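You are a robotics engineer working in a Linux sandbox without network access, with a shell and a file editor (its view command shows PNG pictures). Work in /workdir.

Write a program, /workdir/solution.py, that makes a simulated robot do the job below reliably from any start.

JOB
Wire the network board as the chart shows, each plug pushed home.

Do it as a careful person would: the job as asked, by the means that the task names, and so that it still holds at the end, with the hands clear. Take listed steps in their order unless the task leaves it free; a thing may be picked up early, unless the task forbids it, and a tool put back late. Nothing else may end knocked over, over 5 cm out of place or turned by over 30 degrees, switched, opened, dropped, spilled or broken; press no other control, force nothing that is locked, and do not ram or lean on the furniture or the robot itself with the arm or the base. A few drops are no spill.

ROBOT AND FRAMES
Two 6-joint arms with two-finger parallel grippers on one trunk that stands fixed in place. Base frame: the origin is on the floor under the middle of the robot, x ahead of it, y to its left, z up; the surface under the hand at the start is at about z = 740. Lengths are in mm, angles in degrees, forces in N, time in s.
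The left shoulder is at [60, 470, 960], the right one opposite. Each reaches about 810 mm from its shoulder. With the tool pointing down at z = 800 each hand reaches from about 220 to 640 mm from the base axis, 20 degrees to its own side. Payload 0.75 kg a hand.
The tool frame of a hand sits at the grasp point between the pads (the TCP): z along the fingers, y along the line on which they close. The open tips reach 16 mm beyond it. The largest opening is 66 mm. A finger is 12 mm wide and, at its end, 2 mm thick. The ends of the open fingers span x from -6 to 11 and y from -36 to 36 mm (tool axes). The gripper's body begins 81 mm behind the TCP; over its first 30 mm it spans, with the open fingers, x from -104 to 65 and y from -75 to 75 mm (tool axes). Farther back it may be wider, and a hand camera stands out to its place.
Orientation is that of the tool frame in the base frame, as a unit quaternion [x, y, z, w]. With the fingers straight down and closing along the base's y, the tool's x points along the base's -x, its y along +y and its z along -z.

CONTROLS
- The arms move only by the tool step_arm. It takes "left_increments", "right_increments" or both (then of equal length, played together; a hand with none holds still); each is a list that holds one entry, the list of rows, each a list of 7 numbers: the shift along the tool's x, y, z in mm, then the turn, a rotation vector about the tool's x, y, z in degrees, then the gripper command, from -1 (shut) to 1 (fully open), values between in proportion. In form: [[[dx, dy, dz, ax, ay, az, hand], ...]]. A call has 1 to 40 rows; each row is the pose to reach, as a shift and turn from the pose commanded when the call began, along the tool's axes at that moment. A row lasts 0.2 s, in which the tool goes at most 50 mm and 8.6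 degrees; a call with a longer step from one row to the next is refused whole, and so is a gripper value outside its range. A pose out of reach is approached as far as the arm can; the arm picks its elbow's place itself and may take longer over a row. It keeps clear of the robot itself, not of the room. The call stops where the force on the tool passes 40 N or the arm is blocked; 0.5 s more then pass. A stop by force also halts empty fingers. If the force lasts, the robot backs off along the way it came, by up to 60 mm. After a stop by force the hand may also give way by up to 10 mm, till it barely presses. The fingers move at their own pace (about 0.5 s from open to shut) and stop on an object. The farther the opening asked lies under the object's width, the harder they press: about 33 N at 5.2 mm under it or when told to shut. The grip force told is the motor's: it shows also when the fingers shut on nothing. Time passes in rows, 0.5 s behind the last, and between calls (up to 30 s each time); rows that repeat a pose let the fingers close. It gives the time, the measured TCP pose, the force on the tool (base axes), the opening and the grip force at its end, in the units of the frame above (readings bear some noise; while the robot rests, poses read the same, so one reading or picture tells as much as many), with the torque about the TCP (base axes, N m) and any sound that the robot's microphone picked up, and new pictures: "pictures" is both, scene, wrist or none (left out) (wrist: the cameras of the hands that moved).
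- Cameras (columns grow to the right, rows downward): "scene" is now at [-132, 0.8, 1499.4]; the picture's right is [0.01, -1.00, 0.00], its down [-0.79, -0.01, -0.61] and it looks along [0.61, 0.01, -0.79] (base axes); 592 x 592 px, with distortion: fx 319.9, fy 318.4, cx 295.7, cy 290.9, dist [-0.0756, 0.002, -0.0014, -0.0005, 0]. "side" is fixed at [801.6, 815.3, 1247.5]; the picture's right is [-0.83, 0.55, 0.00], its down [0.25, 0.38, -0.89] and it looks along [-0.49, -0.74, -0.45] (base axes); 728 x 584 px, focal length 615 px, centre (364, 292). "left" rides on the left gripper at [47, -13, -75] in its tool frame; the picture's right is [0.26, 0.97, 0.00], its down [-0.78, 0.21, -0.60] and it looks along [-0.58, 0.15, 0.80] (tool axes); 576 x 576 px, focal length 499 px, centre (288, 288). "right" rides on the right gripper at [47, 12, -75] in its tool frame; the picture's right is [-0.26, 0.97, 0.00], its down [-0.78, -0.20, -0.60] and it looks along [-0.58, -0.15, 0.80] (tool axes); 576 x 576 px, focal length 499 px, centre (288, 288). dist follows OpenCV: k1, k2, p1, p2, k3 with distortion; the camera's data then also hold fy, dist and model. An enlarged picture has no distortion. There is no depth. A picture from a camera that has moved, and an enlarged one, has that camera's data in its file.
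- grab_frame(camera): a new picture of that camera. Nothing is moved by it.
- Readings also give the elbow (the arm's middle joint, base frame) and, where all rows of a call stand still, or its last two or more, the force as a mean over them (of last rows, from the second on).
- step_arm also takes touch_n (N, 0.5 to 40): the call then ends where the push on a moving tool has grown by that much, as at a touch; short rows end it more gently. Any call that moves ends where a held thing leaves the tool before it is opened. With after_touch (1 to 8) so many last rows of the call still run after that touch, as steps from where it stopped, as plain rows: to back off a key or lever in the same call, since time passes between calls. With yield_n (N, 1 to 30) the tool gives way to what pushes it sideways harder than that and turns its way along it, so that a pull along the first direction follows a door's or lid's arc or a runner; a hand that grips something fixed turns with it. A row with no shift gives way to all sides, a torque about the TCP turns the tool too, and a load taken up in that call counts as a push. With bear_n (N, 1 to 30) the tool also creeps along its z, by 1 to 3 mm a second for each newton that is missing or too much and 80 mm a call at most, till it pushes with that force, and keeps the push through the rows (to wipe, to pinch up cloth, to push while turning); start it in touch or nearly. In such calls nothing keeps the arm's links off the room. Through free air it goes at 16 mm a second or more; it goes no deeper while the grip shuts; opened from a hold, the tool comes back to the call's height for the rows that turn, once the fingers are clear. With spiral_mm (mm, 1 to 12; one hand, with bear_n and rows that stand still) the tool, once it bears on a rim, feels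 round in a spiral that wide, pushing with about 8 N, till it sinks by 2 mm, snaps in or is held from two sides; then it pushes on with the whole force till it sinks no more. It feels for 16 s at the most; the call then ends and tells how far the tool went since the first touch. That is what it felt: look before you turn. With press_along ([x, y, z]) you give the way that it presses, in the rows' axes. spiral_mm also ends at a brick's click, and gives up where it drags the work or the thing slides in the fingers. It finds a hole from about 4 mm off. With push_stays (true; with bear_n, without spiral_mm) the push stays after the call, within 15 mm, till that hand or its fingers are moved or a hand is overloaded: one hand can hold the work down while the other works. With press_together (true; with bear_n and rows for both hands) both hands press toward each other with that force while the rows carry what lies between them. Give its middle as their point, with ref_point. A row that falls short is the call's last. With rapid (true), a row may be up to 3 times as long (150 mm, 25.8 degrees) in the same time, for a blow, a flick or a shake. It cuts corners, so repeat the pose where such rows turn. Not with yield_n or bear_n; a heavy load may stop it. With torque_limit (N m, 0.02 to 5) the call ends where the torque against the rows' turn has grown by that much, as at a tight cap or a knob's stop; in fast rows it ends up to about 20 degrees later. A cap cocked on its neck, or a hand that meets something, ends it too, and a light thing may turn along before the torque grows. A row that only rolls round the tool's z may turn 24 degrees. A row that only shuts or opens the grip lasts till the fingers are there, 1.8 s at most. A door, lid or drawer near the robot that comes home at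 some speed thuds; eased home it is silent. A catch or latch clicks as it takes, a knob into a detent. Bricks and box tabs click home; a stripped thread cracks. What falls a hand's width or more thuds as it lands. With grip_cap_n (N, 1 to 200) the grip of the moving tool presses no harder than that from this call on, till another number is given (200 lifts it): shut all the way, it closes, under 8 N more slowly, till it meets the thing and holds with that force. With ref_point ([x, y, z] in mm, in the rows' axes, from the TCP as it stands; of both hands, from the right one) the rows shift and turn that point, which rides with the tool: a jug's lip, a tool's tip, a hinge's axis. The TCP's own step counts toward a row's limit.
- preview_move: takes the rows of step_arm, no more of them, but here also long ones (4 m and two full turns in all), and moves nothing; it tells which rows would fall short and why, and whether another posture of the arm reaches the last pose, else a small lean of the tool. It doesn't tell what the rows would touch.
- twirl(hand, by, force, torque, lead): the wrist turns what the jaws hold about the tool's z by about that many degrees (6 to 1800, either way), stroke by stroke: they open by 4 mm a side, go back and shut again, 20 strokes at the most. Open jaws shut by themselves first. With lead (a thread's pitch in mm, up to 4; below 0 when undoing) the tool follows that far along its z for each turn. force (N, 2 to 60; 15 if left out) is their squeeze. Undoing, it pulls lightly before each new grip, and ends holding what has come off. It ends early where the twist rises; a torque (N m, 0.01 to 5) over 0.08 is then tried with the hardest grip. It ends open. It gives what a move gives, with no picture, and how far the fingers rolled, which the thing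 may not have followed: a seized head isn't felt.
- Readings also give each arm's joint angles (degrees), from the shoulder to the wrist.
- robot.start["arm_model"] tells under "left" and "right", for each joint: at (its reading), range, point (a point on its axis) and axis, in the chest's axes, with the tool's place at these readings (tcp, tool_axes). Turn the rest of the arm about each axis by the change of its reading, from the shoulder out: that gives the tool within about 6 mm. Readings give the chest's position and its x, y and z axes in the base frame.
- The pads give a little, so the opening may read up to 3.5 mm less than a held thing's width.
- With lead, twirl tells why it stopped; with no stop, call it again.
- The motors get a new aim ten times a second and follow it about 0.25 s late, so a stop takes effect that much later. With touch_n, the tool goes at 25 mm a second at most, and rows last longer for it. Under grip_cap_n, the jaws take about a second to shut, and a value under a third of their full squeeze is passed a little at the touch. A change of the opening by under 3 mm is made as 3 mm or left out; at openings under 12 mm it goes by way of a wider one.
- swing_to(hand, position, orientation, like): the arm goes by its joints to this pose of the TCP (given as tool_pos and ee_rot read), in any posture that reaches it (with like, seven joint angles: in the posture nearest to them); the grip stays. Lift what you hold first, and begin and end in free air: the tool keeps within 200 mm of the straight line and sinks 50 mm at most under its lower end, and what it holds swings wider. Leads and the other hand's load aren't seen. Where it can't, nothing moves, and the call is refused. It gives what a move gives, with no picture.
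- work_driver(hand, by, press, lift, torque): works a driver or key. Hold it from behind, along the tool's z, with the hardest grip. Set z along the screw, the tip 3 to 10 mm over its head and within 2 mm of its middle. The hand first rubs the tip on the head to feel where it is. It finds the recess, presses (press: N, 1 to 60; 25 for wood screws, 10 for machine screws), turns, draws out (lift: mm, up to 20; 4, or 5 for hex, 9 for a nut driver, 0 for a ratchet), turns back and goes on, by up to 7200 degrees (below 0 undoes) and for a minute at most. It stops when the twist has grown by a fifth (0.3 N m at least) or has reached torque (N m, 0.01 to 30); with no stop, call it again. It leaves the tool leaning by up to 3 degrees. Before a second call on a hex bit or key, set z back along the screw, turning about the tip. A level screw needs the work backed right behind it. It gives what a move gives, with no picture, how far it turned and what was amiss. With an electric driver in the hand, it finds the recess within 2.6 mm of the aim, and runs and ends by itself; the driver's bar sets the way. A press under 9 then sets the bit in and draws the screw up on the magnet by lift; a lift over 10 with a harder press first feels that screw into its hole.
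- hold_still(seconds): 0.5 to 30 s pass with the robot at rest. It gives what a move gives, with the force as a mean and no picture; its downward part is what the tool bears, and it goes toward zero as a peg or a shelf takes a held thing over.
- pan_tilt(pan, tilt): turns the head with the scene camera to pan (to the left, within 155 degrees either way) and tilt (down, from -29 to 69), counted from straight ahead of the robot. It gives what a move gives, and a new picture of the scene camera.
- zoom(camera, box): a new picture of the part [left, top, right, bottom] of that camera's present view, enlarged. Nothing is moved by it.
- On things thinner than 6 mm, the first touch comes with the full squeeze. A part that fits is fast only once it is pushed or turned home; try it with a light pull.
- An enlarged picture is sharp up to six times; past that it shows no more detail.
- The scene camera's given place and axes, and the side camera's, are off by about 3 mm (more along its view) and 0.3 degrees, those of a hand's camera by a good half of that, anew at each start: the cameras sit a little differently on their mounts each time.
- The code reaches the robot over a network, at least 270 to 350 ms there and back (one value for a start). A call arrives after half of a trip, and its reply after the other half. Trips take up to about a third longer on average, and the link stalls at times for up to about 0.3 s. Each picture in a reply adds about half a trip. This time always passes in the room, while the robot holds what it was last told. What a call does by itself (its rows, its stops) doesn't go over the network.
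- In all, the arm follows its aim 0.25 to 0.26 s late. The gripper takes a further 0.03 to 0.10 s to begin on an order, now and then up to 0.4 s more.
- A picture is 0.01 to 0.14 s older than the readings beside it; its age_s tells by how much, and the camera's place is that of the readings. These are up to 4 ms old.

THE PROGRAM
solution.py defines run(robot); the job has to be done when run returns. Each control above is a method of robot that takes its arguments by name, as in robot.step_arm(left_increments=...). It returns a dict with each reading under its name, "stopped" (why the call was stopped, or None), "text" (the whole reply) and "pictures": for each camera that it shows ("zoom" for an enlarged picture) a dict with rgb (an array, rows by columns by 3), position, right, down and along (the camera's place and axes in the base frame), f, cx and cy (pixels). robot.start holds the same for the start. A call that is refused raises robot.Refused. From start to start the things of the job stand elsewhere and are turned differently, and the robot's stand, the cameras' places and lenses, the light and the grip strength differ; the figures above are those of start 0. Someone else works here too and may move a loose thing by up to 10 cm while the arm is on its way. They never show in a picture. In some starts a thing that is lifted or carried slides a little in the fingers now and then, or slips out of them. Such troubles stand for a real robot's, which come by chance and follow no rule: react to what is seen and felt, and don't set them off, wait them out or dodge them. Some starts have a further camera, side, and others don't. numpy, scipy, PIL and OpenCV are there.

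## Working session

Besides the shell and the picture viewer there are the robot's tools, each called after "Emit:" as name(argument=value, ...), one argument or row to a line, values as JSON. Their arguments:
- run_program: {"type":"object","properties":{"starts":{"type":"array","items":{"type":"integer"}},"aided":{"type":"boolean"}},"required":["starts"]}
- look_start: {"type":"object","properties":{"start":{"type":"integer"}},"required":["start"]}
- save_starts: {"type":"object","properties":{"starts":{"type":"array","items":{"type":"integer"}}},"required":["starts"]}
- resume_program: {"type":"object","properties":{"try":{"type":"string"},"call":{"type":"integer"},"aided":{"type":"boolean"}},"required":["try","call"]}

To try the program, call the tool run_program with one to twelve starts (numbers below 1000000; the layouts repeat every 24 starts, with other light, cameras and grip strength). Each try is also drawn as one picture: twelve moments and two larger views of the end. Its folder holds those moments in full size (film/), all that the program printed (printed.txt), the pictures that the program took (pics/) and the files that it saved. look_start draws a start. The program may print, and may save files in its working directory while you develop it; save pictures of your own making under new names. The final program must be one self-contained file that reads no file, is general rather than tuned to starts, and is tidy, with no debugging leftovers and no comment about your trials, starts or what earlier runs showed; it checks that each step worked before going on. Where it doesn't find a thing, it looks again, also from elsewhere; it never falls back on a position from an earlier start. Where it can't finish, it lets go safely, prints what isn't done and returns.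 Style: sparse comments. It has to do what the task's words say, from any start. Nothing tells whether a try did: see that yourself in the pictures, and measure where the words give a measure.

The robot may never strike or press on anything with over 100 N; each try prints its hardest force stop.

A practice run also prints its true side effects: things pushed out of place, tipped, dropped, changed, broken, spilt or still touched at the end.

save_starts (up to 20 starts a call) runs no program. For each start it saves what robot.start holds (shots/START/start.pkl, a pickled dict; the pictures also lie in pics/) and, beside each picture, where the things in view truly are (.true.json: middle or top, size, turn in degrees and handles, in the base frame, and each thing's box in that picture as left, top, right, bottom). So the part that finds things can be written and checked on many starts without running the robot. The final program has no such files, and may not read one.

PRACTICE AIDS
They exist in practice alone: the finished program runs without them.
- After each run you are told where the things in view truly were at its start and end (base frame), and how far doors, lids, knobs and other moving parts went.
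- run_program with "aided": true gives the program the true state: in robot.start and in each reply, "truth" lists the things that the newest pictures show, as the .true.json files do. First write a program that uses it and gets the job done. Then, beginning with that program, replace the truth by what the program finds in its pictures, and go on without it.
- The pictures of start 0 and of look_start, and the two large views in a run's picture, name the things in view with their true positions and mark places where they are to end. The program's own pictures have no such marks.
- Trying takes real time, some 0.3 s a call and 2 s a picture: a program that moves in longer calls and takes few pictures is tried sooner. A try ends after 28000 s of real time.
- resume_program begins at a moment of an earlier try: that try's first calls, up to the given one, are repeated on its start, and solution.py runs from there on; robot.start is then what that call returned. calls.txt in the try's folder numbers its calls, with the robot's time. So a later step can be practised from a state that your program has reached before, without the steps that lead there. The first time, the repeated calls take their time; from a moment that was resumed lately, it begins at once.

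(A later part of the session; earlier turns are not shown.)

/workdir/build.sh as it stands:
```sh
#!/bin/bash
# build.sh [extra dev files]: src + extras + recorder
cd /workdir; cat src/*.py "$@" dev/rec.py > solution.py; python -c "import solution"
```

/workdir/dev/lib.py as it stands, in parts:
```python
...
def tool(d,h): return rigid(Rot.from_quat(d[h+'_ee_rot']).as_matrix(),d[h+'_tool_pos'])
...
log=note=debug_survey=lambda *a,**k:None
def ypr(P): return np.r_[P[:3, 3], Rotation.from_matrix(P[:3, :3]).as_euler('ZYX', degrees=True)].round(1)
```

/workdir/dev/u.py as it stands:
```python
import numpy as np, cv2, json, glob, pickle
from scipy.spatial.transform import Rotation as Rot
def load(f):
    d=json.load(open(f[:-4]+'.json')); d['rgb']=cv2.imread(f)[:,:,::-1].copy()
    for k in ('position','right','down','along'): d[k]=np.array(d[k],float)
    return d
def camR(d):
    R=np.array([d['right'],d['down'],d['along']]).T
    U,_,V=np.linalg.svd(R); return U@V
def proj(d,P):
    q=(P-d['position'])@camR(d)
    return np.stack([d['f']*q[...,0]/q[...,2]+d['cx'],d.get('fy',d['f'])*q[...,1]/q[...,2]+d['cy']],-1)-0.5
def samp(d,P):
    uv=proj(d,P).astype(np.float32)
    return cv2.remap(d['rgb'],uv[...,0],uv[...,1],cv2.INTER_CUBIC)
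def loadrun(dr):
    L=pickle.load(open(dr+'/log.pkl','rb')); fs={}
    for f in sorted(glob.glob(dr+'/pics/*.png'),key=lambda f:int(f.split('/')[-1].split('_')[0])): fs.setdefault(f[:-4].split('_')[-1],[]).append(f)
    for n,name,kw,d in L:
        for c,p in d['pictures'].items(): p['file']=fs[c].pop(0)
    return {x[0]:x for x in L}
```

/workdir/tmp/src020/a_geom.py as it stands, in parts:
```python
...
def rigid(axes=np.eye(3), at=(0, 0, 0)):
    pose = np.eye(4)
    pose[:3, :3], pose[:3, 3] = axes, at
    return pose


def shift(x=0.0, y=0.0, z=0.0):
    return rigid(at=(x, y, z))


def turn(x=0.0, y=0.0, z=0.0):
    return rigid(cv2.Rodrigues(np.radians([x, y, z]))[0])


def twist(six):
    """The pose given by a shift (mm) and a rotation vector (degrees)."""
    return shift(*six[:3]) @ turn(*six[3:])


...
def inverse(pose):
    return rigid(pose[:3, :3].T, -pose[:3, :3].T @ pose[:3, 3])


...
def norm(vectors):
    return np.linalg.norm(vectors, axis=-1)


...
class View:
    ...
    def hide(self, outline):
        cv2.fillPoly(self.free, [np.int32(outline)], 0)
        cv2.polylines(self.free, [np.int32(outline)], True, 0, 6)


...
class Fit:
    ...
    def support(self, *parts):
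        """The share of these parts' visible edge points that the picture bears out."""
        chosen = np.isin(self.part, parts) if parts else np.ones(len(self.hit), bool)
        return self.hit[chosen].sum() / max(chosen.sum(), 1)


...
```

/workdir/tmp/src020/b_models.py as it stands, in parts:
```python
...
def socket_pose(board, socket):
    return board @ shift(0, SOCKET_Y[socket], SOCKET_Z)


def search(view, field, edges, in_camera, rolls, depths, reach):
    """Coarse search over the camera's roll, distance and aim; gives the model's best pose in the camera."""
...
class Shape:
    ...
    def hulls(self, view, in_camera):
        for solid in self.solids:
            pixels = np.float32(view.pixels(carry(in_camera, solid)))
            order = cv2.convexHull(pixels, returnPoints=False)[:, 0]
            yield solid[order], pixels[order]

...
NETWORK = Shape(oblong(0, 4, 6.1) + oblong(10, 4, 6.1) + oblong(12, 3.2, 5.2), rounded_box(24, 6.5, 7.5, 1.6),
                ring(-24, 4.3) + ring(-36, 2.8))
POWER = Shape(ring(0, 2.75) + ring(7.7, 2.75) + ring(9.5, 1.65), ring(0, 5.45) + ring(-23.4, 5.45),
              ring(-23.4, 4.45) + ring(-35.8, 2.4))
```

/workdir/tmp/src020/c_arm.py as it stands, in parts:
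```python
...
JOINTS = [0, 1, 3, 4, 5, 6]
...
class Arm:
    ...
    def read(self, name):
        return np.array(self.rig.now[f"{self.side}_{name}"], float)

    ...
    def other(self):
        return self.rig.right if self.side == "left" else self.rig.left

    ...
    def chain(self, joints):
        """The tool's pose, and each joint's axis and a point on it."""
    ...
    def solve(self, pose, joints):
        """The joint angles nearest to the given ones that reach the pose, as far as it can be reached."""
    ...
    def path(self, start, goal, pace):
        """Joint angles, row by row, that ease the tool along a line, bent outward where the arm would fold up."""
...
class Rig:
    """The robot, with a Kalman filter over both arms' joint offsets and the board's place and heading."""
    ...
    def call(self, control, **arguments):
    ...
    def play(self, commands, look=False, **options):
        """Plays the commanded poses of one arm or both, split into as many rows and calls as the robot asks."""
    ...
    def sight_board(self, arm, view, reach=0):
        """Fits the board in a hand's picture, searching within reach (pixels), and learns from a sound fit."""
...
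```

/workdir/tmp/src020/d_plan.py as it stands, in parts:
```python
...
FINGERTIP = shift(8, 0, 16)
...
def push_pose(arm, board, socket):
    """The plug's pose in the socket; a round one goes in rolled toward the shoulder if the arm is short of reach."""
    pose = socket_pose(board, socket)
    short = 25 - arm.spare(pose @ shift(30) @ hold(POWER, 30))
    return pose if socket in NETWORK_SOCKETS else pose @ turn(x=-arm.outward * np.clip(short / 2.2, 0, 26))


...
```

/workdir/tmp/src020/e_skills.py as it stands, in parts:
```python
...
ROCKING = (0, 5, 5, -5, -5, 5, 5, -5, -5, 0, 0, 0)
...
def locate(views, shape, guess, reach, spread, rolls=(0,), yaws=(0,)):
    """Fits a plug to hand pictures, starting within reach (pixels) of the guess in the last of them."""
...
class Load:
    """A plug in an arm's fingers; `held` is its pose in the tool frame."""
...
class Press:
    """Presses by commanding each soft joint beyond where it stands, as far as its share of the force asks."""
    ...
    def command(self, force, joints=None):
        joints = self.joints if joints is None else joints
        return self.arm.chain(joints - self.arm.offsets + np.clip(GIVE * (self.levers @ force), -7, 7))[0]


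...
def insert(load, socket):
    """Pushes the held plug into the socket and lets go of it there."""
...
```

```bash
cd /workdir && cat dev/lib.py dev/res.py dev/show.py; python - <<'P'
import pickle
L=pickle.load(open('runs/020_start55/log.pkl','rb'))
for n,name,kw,d in L:
    if 205<=n<=214 and d.get('truth'): 
        print(n,name); t=d['truth']
for x in (t if isinstance(t,list) else t.items()): print(str(x)[:400])
P
```

```text
import sys,glob; sys.path[:0]=['/workdir/dev']
from u import *
for _f in sorted(glob.glob('/workdir/src/*.py')): exec(compile(open(_f).read(),_f,'exec'))
np.set_printoptions(suppress=True,linewidth=200,precision=2)
def tool(d,h): return rigid(Rot.from_quat(d[h+'_ee_rot']).as_matrix(),d[h+'_tool_pos'])
def draw(v,items,box=None,k=2,im=None):
    im=np.ascontiguousarray((v.rgb if im is None else im).clip(0,255).astype(np.uint8)[:,:,::-1]); x0,y0,x1,y1=box or (0,0,im.shape[1],im.shape[0])
    im=cv2.warpAffine(im,np.array([[k,0,(.5-x0)*k-.5],[0,k,(.5-y0)*k-.5]]),(int((x1-x0)*k),int((y1-y0)*k)),flags=cv2.INTER_CUBIC)
    for P,c in items:
        for q in v.project(P): cv2.circle(im,tuple(np.rint(((q+.5-[x0,y0])*k-.5).clip(-1e4,1e4)).astype(int).tolist()),1 if k>=1 else 0,c,-1)
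    return im
def grid(ims,n,f='tmp/m.png'):
    ims=list(ims)+[np.zeros_like(ims[0])]*(-len(ims)%n)
    cv2.imwrite(f,np.vstack([np.hstack(ims[i:i+n]) for i in range(0,len(ims),n)]))
def onplane(v,px,z):
    d=v.pose[:3,:3]@np.r_[(np.array(px,float)-v.centre)/v.focal,1]; return v.pose[:3,3]+d*(z-v.pose[2,3])/d[2]
log=note=debug_survey=lambda *a,**k:None
def ypr(P): return np.r_[P[:3, 3], Rotation.from_matrix(P[:3, :3]).as_euler('ZYX', degrees=True)].round(1)


def main(robot):
    d = [d for n, tag, d in pickle.load(open('/workdir/runs/%s/notes.pkl' % RES[0], 'rb')) if tag == 'job' and n == RES[1]][0] if isinstance(RES, tuple) else pickle.loads(RES)
    r = robot.hold_still(seconds=.5); robot.start = {**robot.start, **r, 'pictures': {s: robot.grab_frame(camera=s)['pictures'][s] for s in ('left', 'right')}}
    job = Job(robot); g = job.rig; g.state, g.cover = d['state'], d['cover']
    for a, m, c, gr in zip(g.arms, d['mounts'], d['cmd'], d['grip']): a.mount, a.command, a.grip = m, c, gr
    job.snapped, job.entered, job.place, job.wire, job.ready = d['snapped'], d.get('entered', set(d['snapped'])), d['place'], d['wire'], set(g.arms)
    job.work(); job.let_go(); print(len(job.snapped & set(job.seated)), 'home')
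"""show.py RUN call... : wrist pictures with the fitted models of those calls"""
from lib import *
def show(dr,calls,k=.7,ncol=4):
    L=loadrun(dr); N=pickle.load(open(dr+'/notes.pkl','rb')); ims=[]
    for c in calls:
        for side,p in L[c][3]['pictures'].items():
            v=View(load(p['file'])); items=[]; n=[x for x in N if x[0]==c and x[1] in('locate','ins')]
            if n:
                _,tag,d=n[-1]; v.pose=d['cam'] if tag=='ins' else d['cams'][-1]; S=NETWORK if d['net'] else POWER
                items=[(carry(d['plug'],S.edges(v,inverse(v.pose)@d['plug']).points),(0,0,255))]
                if tag=='ins': items.append((carry(d['board'],BOARD.points[BOARD.weight>0]),(0,255,0)))
            im=cv2.resize(draw(v,items,k=1,im=255*(v.rgb/255)**.7),(int(576*k),)*2,interpolation=cv2.INTER_AREA); cv2.putText(im,f'{c} {side}',(5,18),0,.6,(255,0,255),2); ims.append(im)
    return ims
if __name__=='__main__':
    ims=[];k=.7;a=sys.argv[1:]
    if a[0][:2]=='k=': k=float(a.pop(0)[2:])
    for x in a:
        if x.isdigit(): ims+=show(dr,[int(x)],k)
        else: dr='runs/'+x
    grid(ims,min(len(ims),int(1650/576/k)))
205 step_arm
206 step_arm
207 step_arm
208 step_arm
209 step_arm
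210 step_arm
211 step_arm
212 step_arm
213 step_arm
214 step_arm
{'name': 'network board', 'centre': [580.0, -76.0, 815.0], 'size': [670.0, 140.0, 150.0], 'yaw': -89.0, 'tilt': 0, 'foot_top_z': [740.0, 890.0]}
{'name': 'blue network lead', 'centre': [400.0, 241.0, 745.0], 'corners': [[363.0, 154.0, 752.0], [394.0, 146.0, 744.0], [440.0, 346.0, 747.0], [400.0, 353.0, 747.0]], 'top_z': 752.0}
{'name': 'network plug', 'centre': [404.0, 374.0, 747.0], 'size': [15.0, 13.0, 48.0], 'yaw': -15.0, 'tilt': 90, 'foot_top_z': [740.0, 755.0]}
{'name': 'network plug', 'centre': [443.0, 367.0, 747.0], 'size': [15.0, 13.0, 48.0], 'yaw': 9.0, 'tilt': 90, 'foot_top_z': [740.0, 755.0]}
{'name': 'yellow network lead', 'centre': [393.0, 120.0, 748.0], 'corners': [[338.0, 216.0, 748.0], [402.0, 29.0, 755.0], [436.0, 38.0, 744.0], [375.0, 230.0, 748.0]], 'top_z': 758.0}
{'name': 'network plug', 'centre': [331.0, 237.0, 747.0], 'size': [15.0, 13.0, 48.0], 'yaw': 35.0, 'tilt': 90, 'foot_top_z': [740.0, 755.0]}
{'name': 'network plug', 'centre': [367.0, 251.0, 748.0], 'size': [15.0, 13.0, 48.0], 'yaw': 21.0, 'tilt': 90, 'foot_top_z': [740.0, 756.0]}
{'name': 'green network lead', 'centre': [410.0, -197.0, 765.0], 'corners': [[445.0, -38.0, 775.0], [439.0, -357.0, 773.0], [472.0, -367.0, 776.0], [478.0, -25.0, 774.0]], 'top_z': 776.0}
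{'name': 'network plug', 'centre': [495.0, -367.0, 775.0], 'size': [15.0, 13.0, 48.0], 'yaw': -89.0, 'tilt': 87, 'foot_top_z': [767.0, 783.0]}
{'name': 'network plug', 'centre': [500.0, -25.0, 774.0], 'size': [15.0, 13.0, 48.0], 'yaw': -88.0, 'tilt': 90, 'foot_top_z': [767.0, 781.0]}
{'name': 'black power lead', 'centre': [336.0, -328.0, 743.0], 'corners': [[311.0, -417.0, 743.0], [348.0, -420.0, 742.0], [363.0, -219.0, 745.0], [323.0, -218.0, 745.0]], 'top_z': 746.0}
{'name': 'power plug', 'centre': [323.0, -198.0, 746.0], 'size': [11.0, 11.0, 45.0], 'yaw': 0.0, 'tilt': 90, 'foot_top_z': [738.0, 753.0]}
{'name': 'power plug', 'centre': [366.0, -199.0, 746.0], 'size': [11.0, 11.0, 45.0], 'yaw': -5.0, 'tilt': 90, 'foot_top_z': [739.0, 752.0]}
{'name': 'black power lead', 'centre': [272.0, -224.0, 743.0], 'corners': [[252.0, -118.0, 745.0], [257.0, -313.0, 743.0], [297.0, -312.0, 742.0], [277.0, -112.0, 745.0]], 'top_z': 746.0}
{'name': 'power plug', 'centre': [253.0, -98.0, 746.0], 'size': [11.0, 11.0, 45.0], 'yaw': -1.0, 'tilt': 90, 'foot_top_z': [738.0, 753.0]}
{'name': 'power plug', 'centre': [273.0, -92.0, 746.0], 'size': [11.0, 11.0, 45.0], 'yaw': 11.0, 'tilt': 90, 'foot_top_z': [738.0, 753.0]}
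```

```bash
cd /workdir && cat > mkpush.sh <<'E'
#!/bin/bash
# mkpush.sh RUN CALL SOCKET dev/x.py : resume just before a first push (CALL = last call before the ramp)
cd /workdir; python - "$@" <<'P'
import sys,pickle
sys.path.insert(0,'dev')
from lib import *
R='runs/'+sys.argv[1]; c=int(sys.argv[2])
N=pickle.load(open(R+'/notes.pkl','rb')); L=pickle.load(open(R+'/log.pkl','rb'))
n0,_,d=[x for x in N if x[1]=='job' and x[0]<=c][-1]; d=dict(d)
ni,_,ins=[x for x in N if x[1]=='ins' and x[0]<=c][-1]
cmd=dict(zip(('left','right'),d['cmd'])); grip={}
for n,name,kw,r in L:
    if not n0<n<=c: continue
    for s in cmd:
        if s+'_increments' in kw: row=kw[s+'_increments'][0][-1]; cmd[s]=cmd[s]@twist(row[:6]); grip[s]=row[6]
        if name=='swing_to' and kw['hand']==s: cmd[s]=rigid(Rot.from_quat(kw['orientation']).as_matrix(),kw['position'])
        if r.get('stopped') or 'out of reach' in r['text']: cmd[s]=tool(r,s)
    if 'touch_n' in kw: d['brace_now']={k:v for k,v in r.items() if k.startswith(('left','right'))}
    if n==ni: side=list(r['pictures'])[0]
d.update(cmd=[cmd['left'],cmd['right']],grip=[grip['left'],grip['right']],ins=ins,side=side,socket=int(sys.argv[3]))
d['ins_now']={k:v for k,v in [r for n,_,_,r in L if n==ni][0].items() if k.startswith(('left','right'))}
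open('tmp/resdata.py','w').write('\nRES = %r\n'%pickle.dumps(d))
P
./build.sh tmp/resdata.py dev/pushres.py $4
E
chmod +x mkpush.sh
cat > dev/pushres.py <<'E'


def setup(robot):
    d = pickle.loads(RES)
    r = robot.hold_still(seconds=.5); robot.start = {**robot.start, **r, 'pictures': {s: robot.grab_frame(camera=s)['pictures'][s] for s in ('left', 'right')}}
    g = Rig(robot); g.state, g.cover = d['state'], d['cover']
    for a, m, c, gr in zip(g.arms, d['mounts'], d['cmd'], d['grip']): a.mount, a.command, a.grip = m, c, gr
    arm = g.left if d['side'] == 'left' else g.right; now = g.now
    g.now = d['brace_now']; holder = Press(arm.other, (arm.other.pose @ FINGERTIP)[:3, 3])
    g.now = d['ins_now']; fix = arm.pose @ arm.mount @ inverse(d['ins']['cam'])
    load = Load(arm, NETWORK if d['ins']['net'] else POWER, fix @ d['ins']['plug'] @ turn(x=-90))
    g.now = now
    return g, load, push_pose(arm, fix @ d['ins']['board'], d['socket']), holder, d['socket']


def measure(load, socket, tag):
    arm, rig = load.arm, load.arm.rig
    view = arm.view(rig.call('grab_frame', camera=arm.side)['pictures'][arm.side])
    f = locate([view], load.shape, load.pose, 8, [1, .5, 1, 2, 2, 2], load.rolls)
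    for _, outline in load.shape.hulls(view, inverse(view.pose) @ f.pose): view.hide(outline)
    keep = rig.state.copy(), rig.cover.copy(); rig.cover[12:, 12:] += np.diag([4, 4, .3])
    b = rig.sight_board(arm, view, 24); rig.state, rig.cover = keep
    log('M', tag, ypr(inverse(socket_pose(b.pose, socket)) @ f.pose), round(b.support(), 2), 'board', ypr(inverse(rig.board) @ b.pose), 'inhand', ypr(inverse(load.pose) @ f.pose), arm.read('ft_torque'))
E
cat > dev/x1.py <<'E'


def main(robot):
    rig, load, target, holder, socket = setup(robot)
    arm, axis = load.arm, target[:3, 0]
    pusher = Press(arm, target[:3, 3])

    def press(tag, rows):
        depth = (inverse(target) @ load.pose)[0, 3]
        rig.play({arm: [pusher.command(target[:3, :3] @ r[:3], arm.solve(load.tool(target @ shift(min(depth, 1) + 5) @ turn(*r[3:]) @ shift(-5)), pusher.joints)) for r in rows],
                  holder.arm: [holder.command((0, 0, -26) - axis * 0.6 * min(r[0], 34)) for r in rows]})
        log('push', tag, ypr(inverse(target) @ load.pose), arm.read("mean force").round(), (holder.arm.pose - holder.arm.chain(holder.joints)[0])[:3, 3].round(1))
        measure(load, socket, tag)

    measure(load, socket, 'begin')
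    for force in (4, 8, 12, 15, 18, 21):
        press(force, [(force, 0, k, 0, 0, 0) for k in ROCKING])
    wave = (0, .5, 1, 1, .5, -.5, -1, -1, -.5, 0, 0, 0)
    for rep in range(2):
        for tag, e, amp in (('fz', 2, 5), ('roll', 3, 4), ('yaw', 5, 3), ('pitch', 4, 3), ('fy', 1, 5)):
            press(tag, [np.eye(6)[0] * 21 + np.eye(6)[e] * amp * k for k in wave])
            if rig.snaps: return
E
./mkpush.sh 020_start55 212 11 dev/x1.py; sed -n '210,215p' runs/020_start55/calls.txt | cut -c1-150
```

```text
210 627.1 s step_arm
211 629.4 s step_arm
212 631.0 s step_arm
213 634.3 s step_arm
214 637.5 s step_arm
215 640.8 s step_arm
```

Emit:
resume_program(
  try="020_start55",
  call=212,
  aided=true,
)

```text
start 55: the program ran to its end; ended at 675 s after 24 calls; force stops 0; side effects: nb board is still touched; nb green a is still touched; picture: runs/021_start55/film.png
truly, at the start (base frame, mm): network board middle [580.0, -76.0, 815.0], turned -89.0 degrees; blue network lead middle [400.0, 241.0, 745.0]; network plug middle [404.0, 374.0, 747.0], turned -15.0 degrees; network plug middle [443.0, 367.0, 747.0], turned 9.0 degrees; yellow network lead middle [393.0, 120.0, 750.0]; network plug middle [331.0, 237.0, 748.0], turned 50.0 degrees; network plug middle [367.0, 251.0, 748.0], turned 21.0 degrees; green network lead middle [232.0, 184.0, 751.0]; network plug middle [252.0, 315.0, 747.0], turned 14.0 degrees; network plug middle [290.0, 304.0, 747.0], turned 7.0 degrees; black power lead middle [337.0, -328.0, 743.0]; power plug middle [323.0, -198.0, 745.0], turned 0.0 degrees; power plug middle [363.0, -198.0, 745.0], turned 0.0 degrees; black power lead middle [270.0, -224.0, 743.0]; power plug middle [233.0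, -99.0, 745.0], turned 10.0 degrees; power plug middle [273.0, -92.0, 745.0], turned 10.0 degrees
truly, at the end (base frame, mm): network board middle [582.0, -76.0, 815.0], turned -89.0 degrees; blue network lead middle [400.0, 241.0, 745.0]; network plug middle [404.0, 374.0, 747.0], turned -15.0 degrees; network plug middle [443.0, 367.0, 747.0], turned 9.0 degrees; yellow network lead middle [393.0, 120.0, 748.0]; network plug middle [331.0, 237.0, 747.0], turned 35.0 degrees; network plug middle [367.0, 251.0, 748.0], turned 21.0 degrees; green network lead middle [417.0, -200.0, 765.0]; network plug middle [508.0, -367.0, 775.0], turned -88.0 degrees; network plug middle [501.0, -26.0, 774.0], turned -87.0 degrees; black power lead middle [336.0, -329.0, 743.0]; power plug middle [323.0, -198.0, 746.0], turned 0.0 degrees; power plug middle [371.0, -202.0, 746.0], turned -11.0 degrees; black power lead middle [272.0, -224.0, 743.0]; power plug middle [253.0, -98.0, 746.0], turned -1.0 degrees; power plug middle [273.0, -92.0, 746.0], turned 11.0 degrees
```

```bash
cd /workdir; tmp/rg 021_start55 0 100 'push|heard|\] M ' 190
```

```text
[4] M begin [-8.4 -0.8 -0.9 0.1 1.5 90.7] 0.6 board [1.4 -0.3 0 0.4 0 0 ] inhand [0.5 0.2 -0.4 0.9 1.3 90.4] [0.06 0.01 0.03]
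[5] push 4 [-8.3 -0.5 -0.3 -0.1 0 0.4] [0 0 -1.] [-0.8 1.2 0.1]
[6] M 4 [-7.8 -0.3 -0.8 0 2.2 91.1] 0.59 board [1.3 -0.2 0 0.5 0 0 ] inhand [0.3 0.1 -0.5 0.5 2.2 90.5] [0.02 -0.1 07]
[7] push 8 [-7.9 -0.4 -0.3 0.1 0.2 0.4] [-3 0 -1.] [-0.9 1.3 0.2]
[8] M 8 [-7.5 -0.3 -0.9 0.1 2.7 91 ] 0.63 board [1.2 -0.2 0 0.5 0 0 ] inhand [0.2 0.1 -0.5 0.5 2.5 90.4] [0 0.03 01]
[9] push 12 [-6 -0.6 -0.1 0 -0.3 0 ] [-7 0 -2.] [-1 1.4 0.1]
[10] M 12 [-5.5 -0.2 1.5 0.1 -1.7 90.5] 0.72 board [1.8 -0.5 0.1 0.4 0 0 ] inhand [0.6 0.2 1.7 0.5 -1.4 90.3] [04 0.2 02]
[11] push 15 [-4.9 -0.7 0.1 0.3 0.1 0.1] [-5 1 -7.] [-0.9 1.6 0.1]
[12] M 15 [-4.6 -0.1 1.3 1.4 -2.5 90.2] 0.5 board [1.6 -0.5 0.1 0.3 0 0 ] inhand [-0.1 0.3 1.3 1.4 -2.6 89.9] [0.04 0.27 0.06]
[13] push 18 [-3.1 -1 0.9 0 -0.2 -0.1] [-13 0 0.] [-1.5 1.6 -0.1]
[14] M 18 [-3.6 -0.5 1.1 0.3 -1.3 89.8] 0.57 board [1.9 -0.8 0.1 0.5 0 0 ] inhand [0.1 0 0.4 0.7 -1.1 89.7] [0.21 0.26 0.11]
[15] push 21 [-1.9 -1.5 1 0.2 -0.1 0 ] [-16 -2 -1.] [-1.9 1.5 -0.1]
[16] M 21 [-3 -0.7 1 0 -0.3 90.1] 0.57 board [2.2 -1.2 0.1 0.5 0 0 ] inhand [-0.1 -0.1 0.1 0.4 -0.3 89.9] [02 -0.11 0.06]
[17] push fz [-0.7 -1.5 1.1 0.1 -0.1 -0.1] [-18 -2 2.] [-2 1.2 -0.1]
[18] M fz [-2.9 -0.5 1 0.2 -0.4 89.8] 0.48 board [2.4 -1.3 0.1 0.7 0 0 ] inhand [-0.1 0 0 0.7 -0.4 89.7] [03 08 0.08]
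[19] push roll [2.3 -1.7 0.6 0 0.2 -0.3] [-15 0 1.] [-2.5 1 0.1]
[20] M roll [-1.1 -0.5 -0.1 0.3 -0.8 89.6] 0.54 board [2.7 -1.4 0.1 0.7 0 0 ] inhand [-0.8 0 -0.6 1 -1 89.7] [-0.29 0.24 09]
[21] push yaw [4 -1.5 0.6 -0.2 -0.3 0.1] [-11 0 -2.] [-2.9 0.9 0.2]
[22] M yaw [0 -1.1 -0.6 0 0 89.7] 0.55 board [2.8 -0.7 0.1 0.8 0 0 ] inhand [-1 0 -1.1 0.9 0.2 89.3] [06 0.05 0.05]
[23] >> heard: snap
[23] push pitch [6.5 -1.3 0.7 0.2 -0.5 0.5] [-1 1 -13.] [-3.7 0.8 0.1]
[24] M pitch [2.5 -1 -0.7 0 -0.1 90.7] 0.58 board [2.8 -0.4 0.1 0.7 0 0 ] inhand [-1.2 0.2 -1.3 0.6 0.4 90 ] [-0.11 04 0.08]
```

```bash
cd /workdir; cat > dev/x2.py <<'E'


def main(robot):
    rig, load, target, holder, socket = setup(robot)
    arm, axis = load.arm, target[:3, 0]
    pusher = Press(arm, target[:3, 3])

    def press(tag, rows):
        depth = (inverse(target) @ load.pose)[0, 3]
        rig.play({arm: [pusher.command(target[:3, :3] @ r[:3], arm.solve(load.tool(target @ shift(depth + 5) @ turn(*r[3:]) @ shift(-5)), pusher.joints)) for r in rows],
                  holder.arm: [holder.command((0, 0, -26) - axis * 0.6 * min(r[0], 34)) for r in rows]})
        log('push', tag, ypr(inverse(target) @ load.pose), arm.read("mean force").round(), (holder.arm.pose - holder.arm.chain(holder.joints)[0])[:3, 3].round(1))
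        measure(load, socket, tag)

    measure(load, socket, 'begin')
    for force in (4, 8):
        press(force, [(force, 0, k, 0, 0, 0) for k in ROCKING])
    for force in (12, 14, 16, 18, 20, 22, 24):
        ph = np.arange(1, 17) * np.pi / 4
        press(force, [(force, 0, 3 * np.sin(p), 4 * np.sin(p), 0, 2 * np.sin(p)) for p in ph] + [(force, 0, 0, 0, 0, 0)] * 2)
        if rig.snaps: return
E
./mkpush.sh 020_start55 212 11 dev/x2.py
```

```text
(no output)
```

Emit:
resume_program(
  try="020_start55",
  call=212,
  aided=true,
)

```text
start 55: the program ran to its end; ended at 658 s after 14 calls; force stops 0; side effects: nb board is still touched; nb green a is still touched; picture: runs/022_start55/film.png
truly, at the start (base frame, mm): network board middle [580.0, -76.0, 815.0], turned -89.0 degrees; blue network lead middle [400.0, 241.0, 745.0]; network plug middle [404.0, 374.0, 747.0], turned -15.0 degrees; network plug middle [443.0, 367.0, 747.0], turned 9.0 degrees; yellow network lead middle [393.0, 120.0, 750.0]; network plug middle [331.0, 237.0, 748.0], turned 50.0 degrees; network plug middle [367.0, 251.0, 748.0], turned 21.0 degrees; green network lead middle [232.0, 184.0, 751.0]; network plug middle [252.0, 315.0, 747.0], turned 14.0 degrees; network plug middle [290.0, 304.0, 747.0], turned 7.0 degrees; black power lead middle [337.0, -328.0, 743.0]; power plug middle [323.0, -198.0, 745.0], turned 0.0 degrees; power plug middle [363.0, -198.0, 745.0], turned 0.0 degrees; black power lead middle [270.0, -224.0, 743.0]; power plug middle [233.0, -99.0, 745.0], turned 10.0 degrees; power plug middle [273.0, -92.0, 745.0], turned 10.0 degrees
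truly, at the end (base frame, mm): network board middle [580.0, -76.0, 815.0], turned -89.0 degrees; blue network lead middle [400.0, 241.0, 745.0]; network plug middle [404.0, 374.0, 747.0], turned -15.0 degrees; network plug middle [443.0, 367.0, 747.0], turned 9.0 degrees; yellow network lead middle [393.0, 120.0, 748.0]; network plug middle [331.0, 237.0, 747.0], turned 35.0 degrees; network plug middle [367.0, 251.0, 748.0], turned 21.0 degrees; green network lead middle [415.0, -198.0, 766.0]; network plug middle [504.0, -366.0, 774.0], turned -89.0 degrees; network plug middle [500.0, -25.0, 774.0], turned -88.0 degrees; black power lead middle [336.0, -329.0, 743.0]; power plug middle [323.0, -198.0, 746.0], turned 0.0 degrees; power plug middle [372.0, -201.0, 746.0], turned -11.0 degrees; black power lead middle [272.0, -224.0, 743.0]; power plug middle [253.0, -98.0, 746.0], turned -1.0 degrees; power plug middle [273.0, -92.0, 746.0], turned 11.0 degrees
```

```bash
cd /workdir; tmp/rg 022_start55 0 100 'push|heard|\] M ' 150
```

```text
[4] M begin [-8.2 -0.9 -0.8 0.1 1.4 90.8] 0.56 board [1 -0.2 0 0.5 0 0 ] inhand [0.4 0.2 -0.3 1 1.2 90.4] [0.06 0.01 0.03]
[5] push 4 [-8.4 -0.5 -0.3 0 0 0.3] [-1 0 0.] [-0.8 1.2 0.1]
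[6] M 4 [-7.9 -0.4 -0.8 0.2 2 91.1] 0.63 board [1.2 -0.2 0 0.5 0 0 ] inhand [0.3 0.1 -0.4 0.7 2 90.6] [0.02 -0.11 07]
[7] push 8 [-7.9 -0.6 -0.2 -0.2 0.1 0.1] [-2 0 -2.] [-1 1.3 0.2]
[8] M 8 [-7.6 -0.4 -0.8 -0.2 2.7 90.7] 0.63 board [1.2 -0.3 0 0.5 0 0 ] inhand [0.2 0.1 -0.5 0.4 2.6 90.4] [0.03 0.04 0.02]
[9] push 12 [-4.2 -0.8 0.3 -0.1 -0.1 -0.2] [-6 1 -0.] [-1.7 1.4 -0.3]
[10] M 12 [-3.7 -0.3 0.9 0.6 -1.8 89.8] 0.54 board [1.6 -0.6 0.1 0.3 0 0 ] inhand [-0.1 0.1 0.7 1 -1.6 89.8] [-0.18 0.07 09]
[11] push 14 [-1 -1 -0.1 0.1 -0.1 -0.3] [-7 1 0.] [-2.2 1.4 -0.3]
[12] M 14 [-1.3 -0.8 -0.4 0.1 -1.4 89.9] 0.5 board [1.6 -0.6 0.1 0.3 0 0 ] inhand [-0.8 -0.1 -0.2 0.4 -1.3 90 ] [-0.23 0.15 -0.12]
[13] >> heard: snap
[13] push 16 [3.3 -0.6 -0.3 -0.2 0.1 -0.1] [-9 1 1.] [-2.7 1.5 -0.1]
[14] M 16 [2.9 -0.8 -1.2 -0.1 -0.3 90.3] 0.58 board [1.6 0.2 0.1 0.3 0 0 ] inhand [-1.2 0.2 -0.8 0.4 -0.4 90.2] [-0.3 0.08 -0.13]
```

```bash
cd /workdir; tmp/rg 020_start70 236 275 'push|board|heard|=====|locate' 150 | head -22;  tmp/rg 020_start85 545 574 'push|board|heard|=====|locate' 150 | head -24
```

```text
[237] locate [0.55] [0.8, 0.37, 0.64] 83 [0.1 -0.1 0.9 0.1 -0.2 90 ]
[237] locate [0.59] [0.85, 0.39, 0.68] 83 [-0.3 0 1.3 0.1 0.3 90 ]
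[240] locate [0.62] [0.79, 0.46, 0.72] 81 [0.2 0 -0.1 0 0.1 90 ]
[240] locate [0.7] [0.21, 0.95, 0.71] 81 [0.7 0 -0.9 0 1.3 90 ]
[240] board 0.56 0 0 [-42.9 -0.9 22.1 -0.5 0.2 0 ] [-43 -1.1 22 -0.6 0.2 -0.1]
[241] locate [0.66] [0.32, 0.87, 0.6] 82 [0.4 0.1 -0.6 0 0.2 90 ]
[241] locate [0.82] [0.9, 1.0, 0.5] 84 [1.4 -0.1 -0.9 0 -1.3 90 ]
[241] board 0.6 0.94 17 [-20.4 0.3 -0.6 0 -1.2 0.2] [-20.4 0.1 -0.5 0 -1.2 0.3]
[242] locate [0.78] [0.95, 0.9, 0.46] 85 [0 0 0 0 -0.2 90 ]
[242] locate [0.79] [0.95, 0.92, 0.46] 84 [0.4 0 -0.2 0.1 -0.6 90 ]
[242] board 0.57 1 14 [-16.5 -0.2 -0.1 0.6 -0.1 0.1] [-16.4 -0.1 -0.1 0.6 -0.1 0.1]
[249] push 4 [-10.6 2.6 2.3 0.1 -0.2 0.3] [-5 -1 1.] [0 0 0.] [0.2 0.2 -0.4] [4 -1 29.]
[250] push 8 [-10.6 2.7 2.4 0.1 -0.1 0.3] [-11 -1 3.] [0 0 0.] [0.2 0.2 -0.4] [7 -1 27.]
[251] push 12 [-10.5 2.7 2.2 0.4 -0.1 0 ] [-15 0 0.] [0 -1 1.] [0.1 0.2 -0.4] [8 -1 28.]
[252] push 15 [-10.3 2.8 1.2 0.5 -0.2 0 ] [-14 4 0.] [0 -1 1.] [0.1 0.2 -0.4] [7 1 27.]
[253] push 18 [-10.3 2.7 1.2 0.7 -0.2 0 ] [-19 1 0.] [0 0 1.] [0.1 0.2 -0.4] [8 2 27.]
[254] push 21 [-10.3 2.7 1.2 0.8 -0.1 0 ] [-24 0 -0.] [0 0 2.] [0.1 0.2 -0.4] [4 6 26.]
[255] push 24 [-9.9 2.7 1.3 1 -0.4 -0.2] [-27 -1 -0.] [0 0 2.] [-0.7 0 -0.6] [4 7 28.]
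[256] push 27 [-9.9 2.6 1.3 0.8 -0.4 -0.1] [-25 1 -0.] [0 0 2.] [-0.8 0 -0.6] [7 6 29.]
[257] push 30 [-8.6 2.5 1.7 1.1 -0.8 -0.3] [-28 -2 0.] [0 0 2.] [-1.1 -0.2 -0.6] [15 2 30.]
[258] push 33 [-7.9 2.2 2.3 1.2 -0.8 -0.5] [-30 -4 -0.] [0 0 2.] [-1.6 -0.6 -0.6] [13 3 30.]
[259] push 36 [-6.1 1.8 3.6 1.4 -1.2 -0.8] [-35 -8 -0.] [0 0 2.] [-2.6 -0.9 -0.5] [15 3 30.]
[550] push 4 [-9.8 2.6 0.9 0.4 0.1 0 ] [-3 1 0.] [0 0 0.] [-0.4 -1.2 0.3] [-2 -5 26.]
[551] push 8 [-9.8 2.5 0.9 0.4 0.2 0.1] [-9 1 1.] [0 0 0.] [-0.3 -1.3 0.2] [4 -1 26.]
[552] push 12 [-9.6 2.4 0.5 0.3 0.2 0 ] [-16 2 4.] [0 0 0.] [-0.3 -1.5 0.1] [13 5 27.]
[553] push 15 [-9.5 2.4 0.5 0.6 0.1 0.1] [-17 1 3.] [0 1 2.] [-0.3 -1.7 0 ] [15 5 28.]
[554] push 18 [-9.6 2.4 0.5 -0.3 0.2 0.3] [-20 1 1.] [0 1 3.] [-0.3 -1.6 0 ] [12 -1 26.]
[555] push 21 [-9.5 2.4 0.6 0.4 0.1 0.1] [-18 -3 -3.] [0 1 3.] [-1.1 -1.7 0.1] [5 -9 27.]
[556] push 24 [-9.6 2.4 0.7 0 0.2 0.3] [-25 3 -2.] [0 -1 2.] [-1.2 -1.7 0 ] [7 -10 28.]
[557] push 27 [-9.3 2.5 1.1 0.4 0.1 0.1] [-28 3 -1.] [0 -1 2.] [-1.6 -1.5 0 ] [7 -12 29.]
[558] push 30 [-8 2.4 1.7 0.2 0.1 0 ] [-32 4 1.] [0 -1 2.] [-2.9 -0.6 0.2] [5 -13 29.]
[559] push 33 [-3.8 3.3 4.1 -0.4 -0.5 0.1] [-30 2 -1.] [0 -1 2.] [-4.1 0.2 -0.1] [11 -7 32.]
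[560] push 36 [3.8 4.5 8.5 -0.3 -1.1 0 ] [-33 2 2.] [0 -1 2.] [-6.9 2.1 0.1] [9 -10 31.]
[574] board seen [523.32 -50.28 -6.19] 0.41 [514.2 -49.99 -2.94]
[574] ===== 1 push left -14 0 None [1]
```

```bash
cd /workdir && tmp/rg 020_start88 555 621 'push|\] board|heard|=====' 130 | head -34
```

```text
[586] board 0.72 0 0 [-43.5 2.5 23.8 0.3 -0.6 0 ] [-43.6 2.7 23.8 0.4 -0.6 0 ]
[587] board 0.54 0.76 17 [-21.9 0.3 0.4 -0.1 -0.1 0.3] [-21.8 0.3 0.5 -0.1 -0.1 0.3]
[588] board 0.45 0.46 13 [-16.4 -0.7 0.6 -0.1 -0.1 0.2] [-16.7 -0.6 0.3 -0.1 -0.1 0.2]
[593] push 4 [-6.5 -5.1 0.7 -0.5 0.1 -0.1] [-3 -2 0.] [0 0 0.] [0.3 0.3 -0.4] [-1 3 27.]
[594] push 8 [-6.1 -5.1 0.8 -0.4 0.3 -0.3] [-12 -3 1.] [0 -1 0.] [0.3 0.2 -0.5] [1 4 27.]
[595] push 12 [-5.6 -5.2 0 -0.2 0.3 -0.3] [-15 -1 0.] [0 -2 0.] [0.3 0.3 -0.5] [0 8 26.]
[596] push 15 [-5.4 -5.5 -0.5 -0.3 0.4 -0.4] [-18 -1 0.] [0 -2 0.] [0.2 0.5 -0.4] [6 5 27.]
[597] push 18 [-5.1 -5.3 -1.1 -0.5 0.4 -0.2] [-21 0 1.] [0 -2 0.] [0.3 0.5 -0.4] [4 7 26.]
[598] push 21 [-4.7 -5.4 -1.2 -0.4 0.3 -0.2] [-20 3 -2.] [0 -2 1.] [0.3 0.5 -0.5] [10 3 28.]
[599] push 24 [-4.2 -5.4 -1.9 0 0.4 -0.5] [-25 0 -2.] [0 -2 0.] [0.3 0.5 -0.5] [13 2 28.]
[600] push 27 [-3.5 -5.7 -2.5 0.1 0.4 -0.5] [-27 1 -3.] [0 -2 0.] [0.1 0.5 -0.5] [10 8 27.]
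[601] push 30 [1.7 -10.9 -2.6 -0.2 0.2 -0.7] [-23 2 -6.] [0 -2 0.] [-0.7 0.2 -0.3] [10 7 28.]
[602] push 33 [4.6 -11.1 -2.3 -0.7 0.4 -0.7] [-29 -1 -4.] [0 -2 0.] [-1.5 -0.1 -0.5] [10 8 30.]
[603] push 36 [5.3 -11 -1.5 -0.3 0.1 -0.9] [-29 0 -3.] [0 -2 0.] [-2 -0.3 -0.5] [16 2 30.]
[604] push 39 [6.7 -11 -0.7 0.1 0 -1.1] [-30 -3 -1.] [0 -2 0.] [-2.4 -0.6 -0.7] [16 3 30.]
[605] push 42 [7.9 -11.2 0.8 -0.8 -0.4 -0.6] [-32 -2 -3.] [0 -2 0.] [-3 -1.1 -0.7] [15 4 30.]
[620] board seen [524.75 -12.98 -0.66] 0.75 [525.26 -11.01 -0.35]
[620] ===== 9 push right -14 0 None [9]
```

```bash
cd /workdir && cat > tmp/cm.py <<'E'
"""cm.py RUN side from to : command vs reading"""
import sys,pickle
sys.path.insert(0,'dev')
from lib import *
def cmds(R):
    L=pickle.load(open(R+'/log.pkl','rb')); cmd={s:tool(L[0][3],s) for s in('left','right')}; out={}
    for n,name,kw,r in L[1:]:
        for s in cmd:
            if s+'_increments' in kw: cmd[s]=cmd[s]@twist(kw[s+'_increments'][0][-1][:6])
            if name=='swing_to' and kw['hand']==s: cmd[s]=rigid(Rot.from_quat(kw['orientation']).as_matrix(),kw['position'])
            if r.get('stopped') or 'out of reach' in r['text']: cmd[s]=tool(r,s)
        out[n]=(name,kw,r,dict(cmd))
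    return out
if __name__=='__main__':
    a=sys.argv[1:]
    while a:
        R,s,f,t=a[:4]; a=a[4:]; C=cmds('runs/'+R); print(R)
        for n in range(int(f),int(t)+1):
            if n not in C: continue
            name,kw,r,c=C[n]
            if s+'_tool_pos' in r: print(n,name[:5],len(kw.get(s+'_increments',[[]])[0]),'read',ypr(tool(r,s))[:3],'cmd',ypr(c[s])[:3],'F',np.round(r[s+'_force']),'op',r[s+'_opening'],np.round(r[s+'_joint angles'],1)[JOINTS])
E
python tmp/cm.py 020_start70 right 241 249 020_start88 right 587 593 020_start85 left 543 550
```

```text
020_start70
241 step_ 8 read [ 525.9 -105.   780.3] cmd [ 530.  -109.2  777.5] F [-6. -5.  2.] op 13.7 [ 45.2  49.6  71.3 -31.8  44.1  70. ]
242 step_ 3 read [ 529.8 -105.4  781. ] cmd [ 534.  -110.   778.1] F [-6. -5.  2.] op 13.7 [ 44.5  50.3  69.1 -28.9  45.6  66.3]
243 step_ 1 read [ 531.5 -104.4  780.5] cmd [ 536.4 -110.   778.2] F [-7. -6.  2.] op 13.7 [ 44.5  50.9  67.9 -28.5  46.5  66.2]
244 step_ 1 read [ 532.1 -104.7  779. ] cmd [ 536.9 -111.3  783.1] F [5. 6. 1.] op 13.7 [ 44.5  50.9  68.3 -29.2  45.8  66.2]
245 step_ 1 read [ 531.1 -105.5  778.1] cmd [ 537.7 -110.8  789.1] F [ 3.  4. -0.] op 13.7 [ 44.4  50.9  68.4 -28.7  45.9  66.3]
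246 step_ 2 read [ 531.1 -105.8  780.3] cmd [ 540.4 -109.1  794.5] F [ 1.  3. -1.] op 13.7 [ 44.4  50.9  67.8 -28.3  46.9  66.1]
247 step_ 5 read [ 535.2 -102.7  784.9] cmd [ 544.7 -110.5  785.2] F [-9. -3.  3.] op 13.7 [ 44.2  51.1  66.7 -27.9  47.1  65.6]
248 step_ 0 read [ 535.5 -102.2  784.8] cmd [ 544.7 -110.5  785.2] F [-8. -3.  3.] op 13.7 [ 44.3  51.1  66.7 -28.   46.8  65.6]
249 step_ 12 read [ 535.7 -102.9  783.4] cmd [ 545.1 -114.8  784.2] F [-5. -1.  1.] op 13.7 [ 44.2  51.1  67.  -28.3  46.5  65.6]
020_start88
587 step_ 8 read [ 488.6 -185.2  781.1] cmd [ 491.8 -185.7  780.1] F [-6. -4.  2.] op 13.7 [ 41.   36.1  99.  -43.6  28.9  79.9]
588 step_ 3 read [ 494.1 -186.1  781.1] cmd [ 497.5 -186.8  779.5] F [-4. -3.  2.] op 13.7 [ 40.5  36.7  97.9 -42.7  29.2  78.3]
589 step_ 1 read [ 496.7 -184.8  780.7] cmd [ 500.1 -186.2  779.1] F [-6. -4.  3.] op 13.7 [ 40.5  37.1  97.  -42.2  29.6  77.4]
590 step_ 1 read [ 497.2 -185.2  780.8] cmd [ 498.3 -188.   780.3] F [1. 1. 0.] op 13.7 [ 40.4  37.1  97.  -42.2  29.6  77.4]
591 step_ 4 read [ 501.  -186.6  780.5] cmd [ 504.7 -187.4  779.2] F [-6. -4.  2.] op 13.7 [ 39.8  37.4  96.6 -41.5  29.4  76.2]
592 step_ 0 read [ 501.5 -186.8  780.7] cmd [ 504.7 -187.4  779.2] F [-4. -2.  1.] op 13.7 [ 39.8  37.4  96.5 -41.5  29.4  76.2]
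593 step_ 12 read [ 504.2 -190.5  781.5] cmd [ 507.7 -191.1  783.7] F [-3. -3.  1.] op 13.7 [ 39.3  37.4  96.2 -41.1  29.7  75.7]
020_start85
543 step_ 3 read [495.3 200.9 787.1] cmd [497.9 201.5 785.3] F [-4.  3.  2.] op 13.6 [ 37.5  34.2 100.5 -35.9  26.   63.8]
544 step_ 1 read [498.  199.  787.4] cmd [500.6 200.4 785.1] F [-4.  3.  2.] op 13.6 [ 37.5  34.6  99.6 -35.4  26.4  63.2]
545 step_ 1 read [498.4 199.9 786. ] cmd [499.5 201.6 784.5] F [-2.  0.  1.] op 13.6 [ 37.   34.7  99.5 -33.7  25.9  61. ]
546 step_ 1 read [498.7 200.  786.3] cmd [496.4 198.  789.1] F [ 4. -1. -1.] op 13.6 [ 37.1  34.7  99.5 -34.4  26.   61.4]
547 step_ 1 read [498.6 200.2 786.5] cmd [496.2 197.4 792.2] F [ 5. -2. -1.] op 13.6 [ 37.3  34.7  99.5 -35.1  26.3  62.7]
548 step_ 4 read [499.5 197.9 788.1] cmd [503.8 200.2 786.6] F [-5.  3.  2.] op 13.6 [ 37.2  34.8  98.9 -33.2  26.6  60.9]
549 step_ 0 read [499.8 197.9 788.1] cmd [503.8 200.2 786.6] F [-5.  2.  2.] op 13.6 [ 37.2  34.8  98.8 -33.2  26.6  60.9]
550 step_ 12 read [502.3 202.1 787.8] cmd [505.6 203.9 790.1] F [-3. -0. -0.] op 13.6 [ 36.8  34.8  98.9 -34.   26.6  61.3]
```

```bash
cd /workdir; cat > tmp/r3.py <<'E'
import sys,re,glob
sys.path.insert(0,'tmp')
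from cm import *
rows=[]
for R in sorted(glob.glob('runs/020_*')):
    C=cmds(R); N=pickle.load(open(R+'/notes.pkl','rb')); ins={n:d for n,t,d in N if t=='ins'}
    T=open(R+'/log.txt').read()
    for m in re.finditer(r'\[(\d+) \d+s\] push 4 \[([^\]]*)\]',T):
        n=int(m[1]); e=np.array(m[2].split(),float)[:3]
        ni=max([k for k in ins if k<n],default=0)
        if n-ni>8: continue
        s=list(C[ni][2]['pictures'])[0]; Rb=ins[ni]['board'][:3,:3]
        er=lambda k:e+Rb.T@(tool(C[k][2],s)@shift(0,0,0)-tool(C[n][2],s))[:3,3]
        p12=np.array(re.search(r'\[%d \d+s\] push 12 \[([^\]]*)\]'%(n+2),T)[1].split(),float)[:3]
        rows.append(np.r_[er(ni-1),er(ni),er(ni+1),er(n-3),er(n-1),e,p12,n-ni-3])
rows=np.array(rows); print(len(rows))
for i,t in enumerate('gap10 gap4 settle1 settled glided push4 push12'.split()): print(t,rows[:,3*i:3*i+3].mean(0),rows[:,3*i:3*i+3].std(0),(norm(rows[:,3*i+1:3*i+3])>1.5).sum())
print(np.bincount(rows[:,-1].astype(int)))
print(rows[norm(rows[:,16:18])>1.7][:,12:21].round(1))
E
python tmp/r3.py
```

```text
88
gap10 [-20.81  -0.2   -0.32] [1.45 1.   0.78] 20
gap4 [-14.96   0.06  -0.27] [1.44 0.82 0.61] 12
settle1 [-12.89   0.01  -0.16] [1.25 0.67 0.62] 6
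settled [-13.17   0.05  -0.58] [1.52 0.84 0.86] 21
glided [-8.97  0.15  0.24] [1.18 1.09 1.16] 30
push4 [-8.01  0.14 -0.01] [1.35 0.97 0.93] 19
push12 [-5.64 -0.03 -0.02] [1.68 0.93 0.63] 6
[ 0 27  8  4 49]
[[ -9.3   0.2   2.3  -8.2   0.4   1.8  -6.4  -1.1  -0.5]
 [ -9.9   0.5  -0.6  -9.   -1.1  -1.5  -7.8  -0.6   0.3]
 [-10.6  -1.7  -1.   -9.5  -1.    1.5  -4.4  -1.2   0.4]
 [-11.5  -1.5   3.1 -10.    0.4   1.8  -4.2  -0.2   0.6]
 [ -9.9   1.2   1.4  -9.2   1.1   1.9  -5.7   0.1  -0.1]
 [-10.8   3.3   3.7 -10.6   2.6   2.3 -10.5   2.7   2.2]
 [-10.4  -0.2   1.8 -10.4  -0.2   1.9  -9.   -1.3   0. ]
 [ -7.2  -1.1  -0.5  -6.8   0.6  -1.7  -5.2   0.6  -0.6]
 [ -9.7   1.5  -1.2  -9.1   0.3  -1.7  -6.3  -0.1  -0.2]
 [ -9.5   0.6  -2.   -8.5  -0.9  -1.6  -5.6  -0.3  -1.1]
 [-12.1  -1.7   1.2  -9.8   2.6   0.9  -9.6   2.4   0.5]
 [ -9.9  -0.9   2.4  -9.9   2.1   1.3  -9.7   2.2   1.3]
 [ -7.3   3.1  -0.5  -5.9   0.4  -1.9  -3.    0.1  -1.2]
 [-10.   -1.3   0.3 -10.4  -2.5  -0.2  -9.5  -2.6  -0.3]
 [ -9.2  -1.4  -0.1  -6.5  -5.1   0.7  -5.6  -5.2  -0. ]]
```

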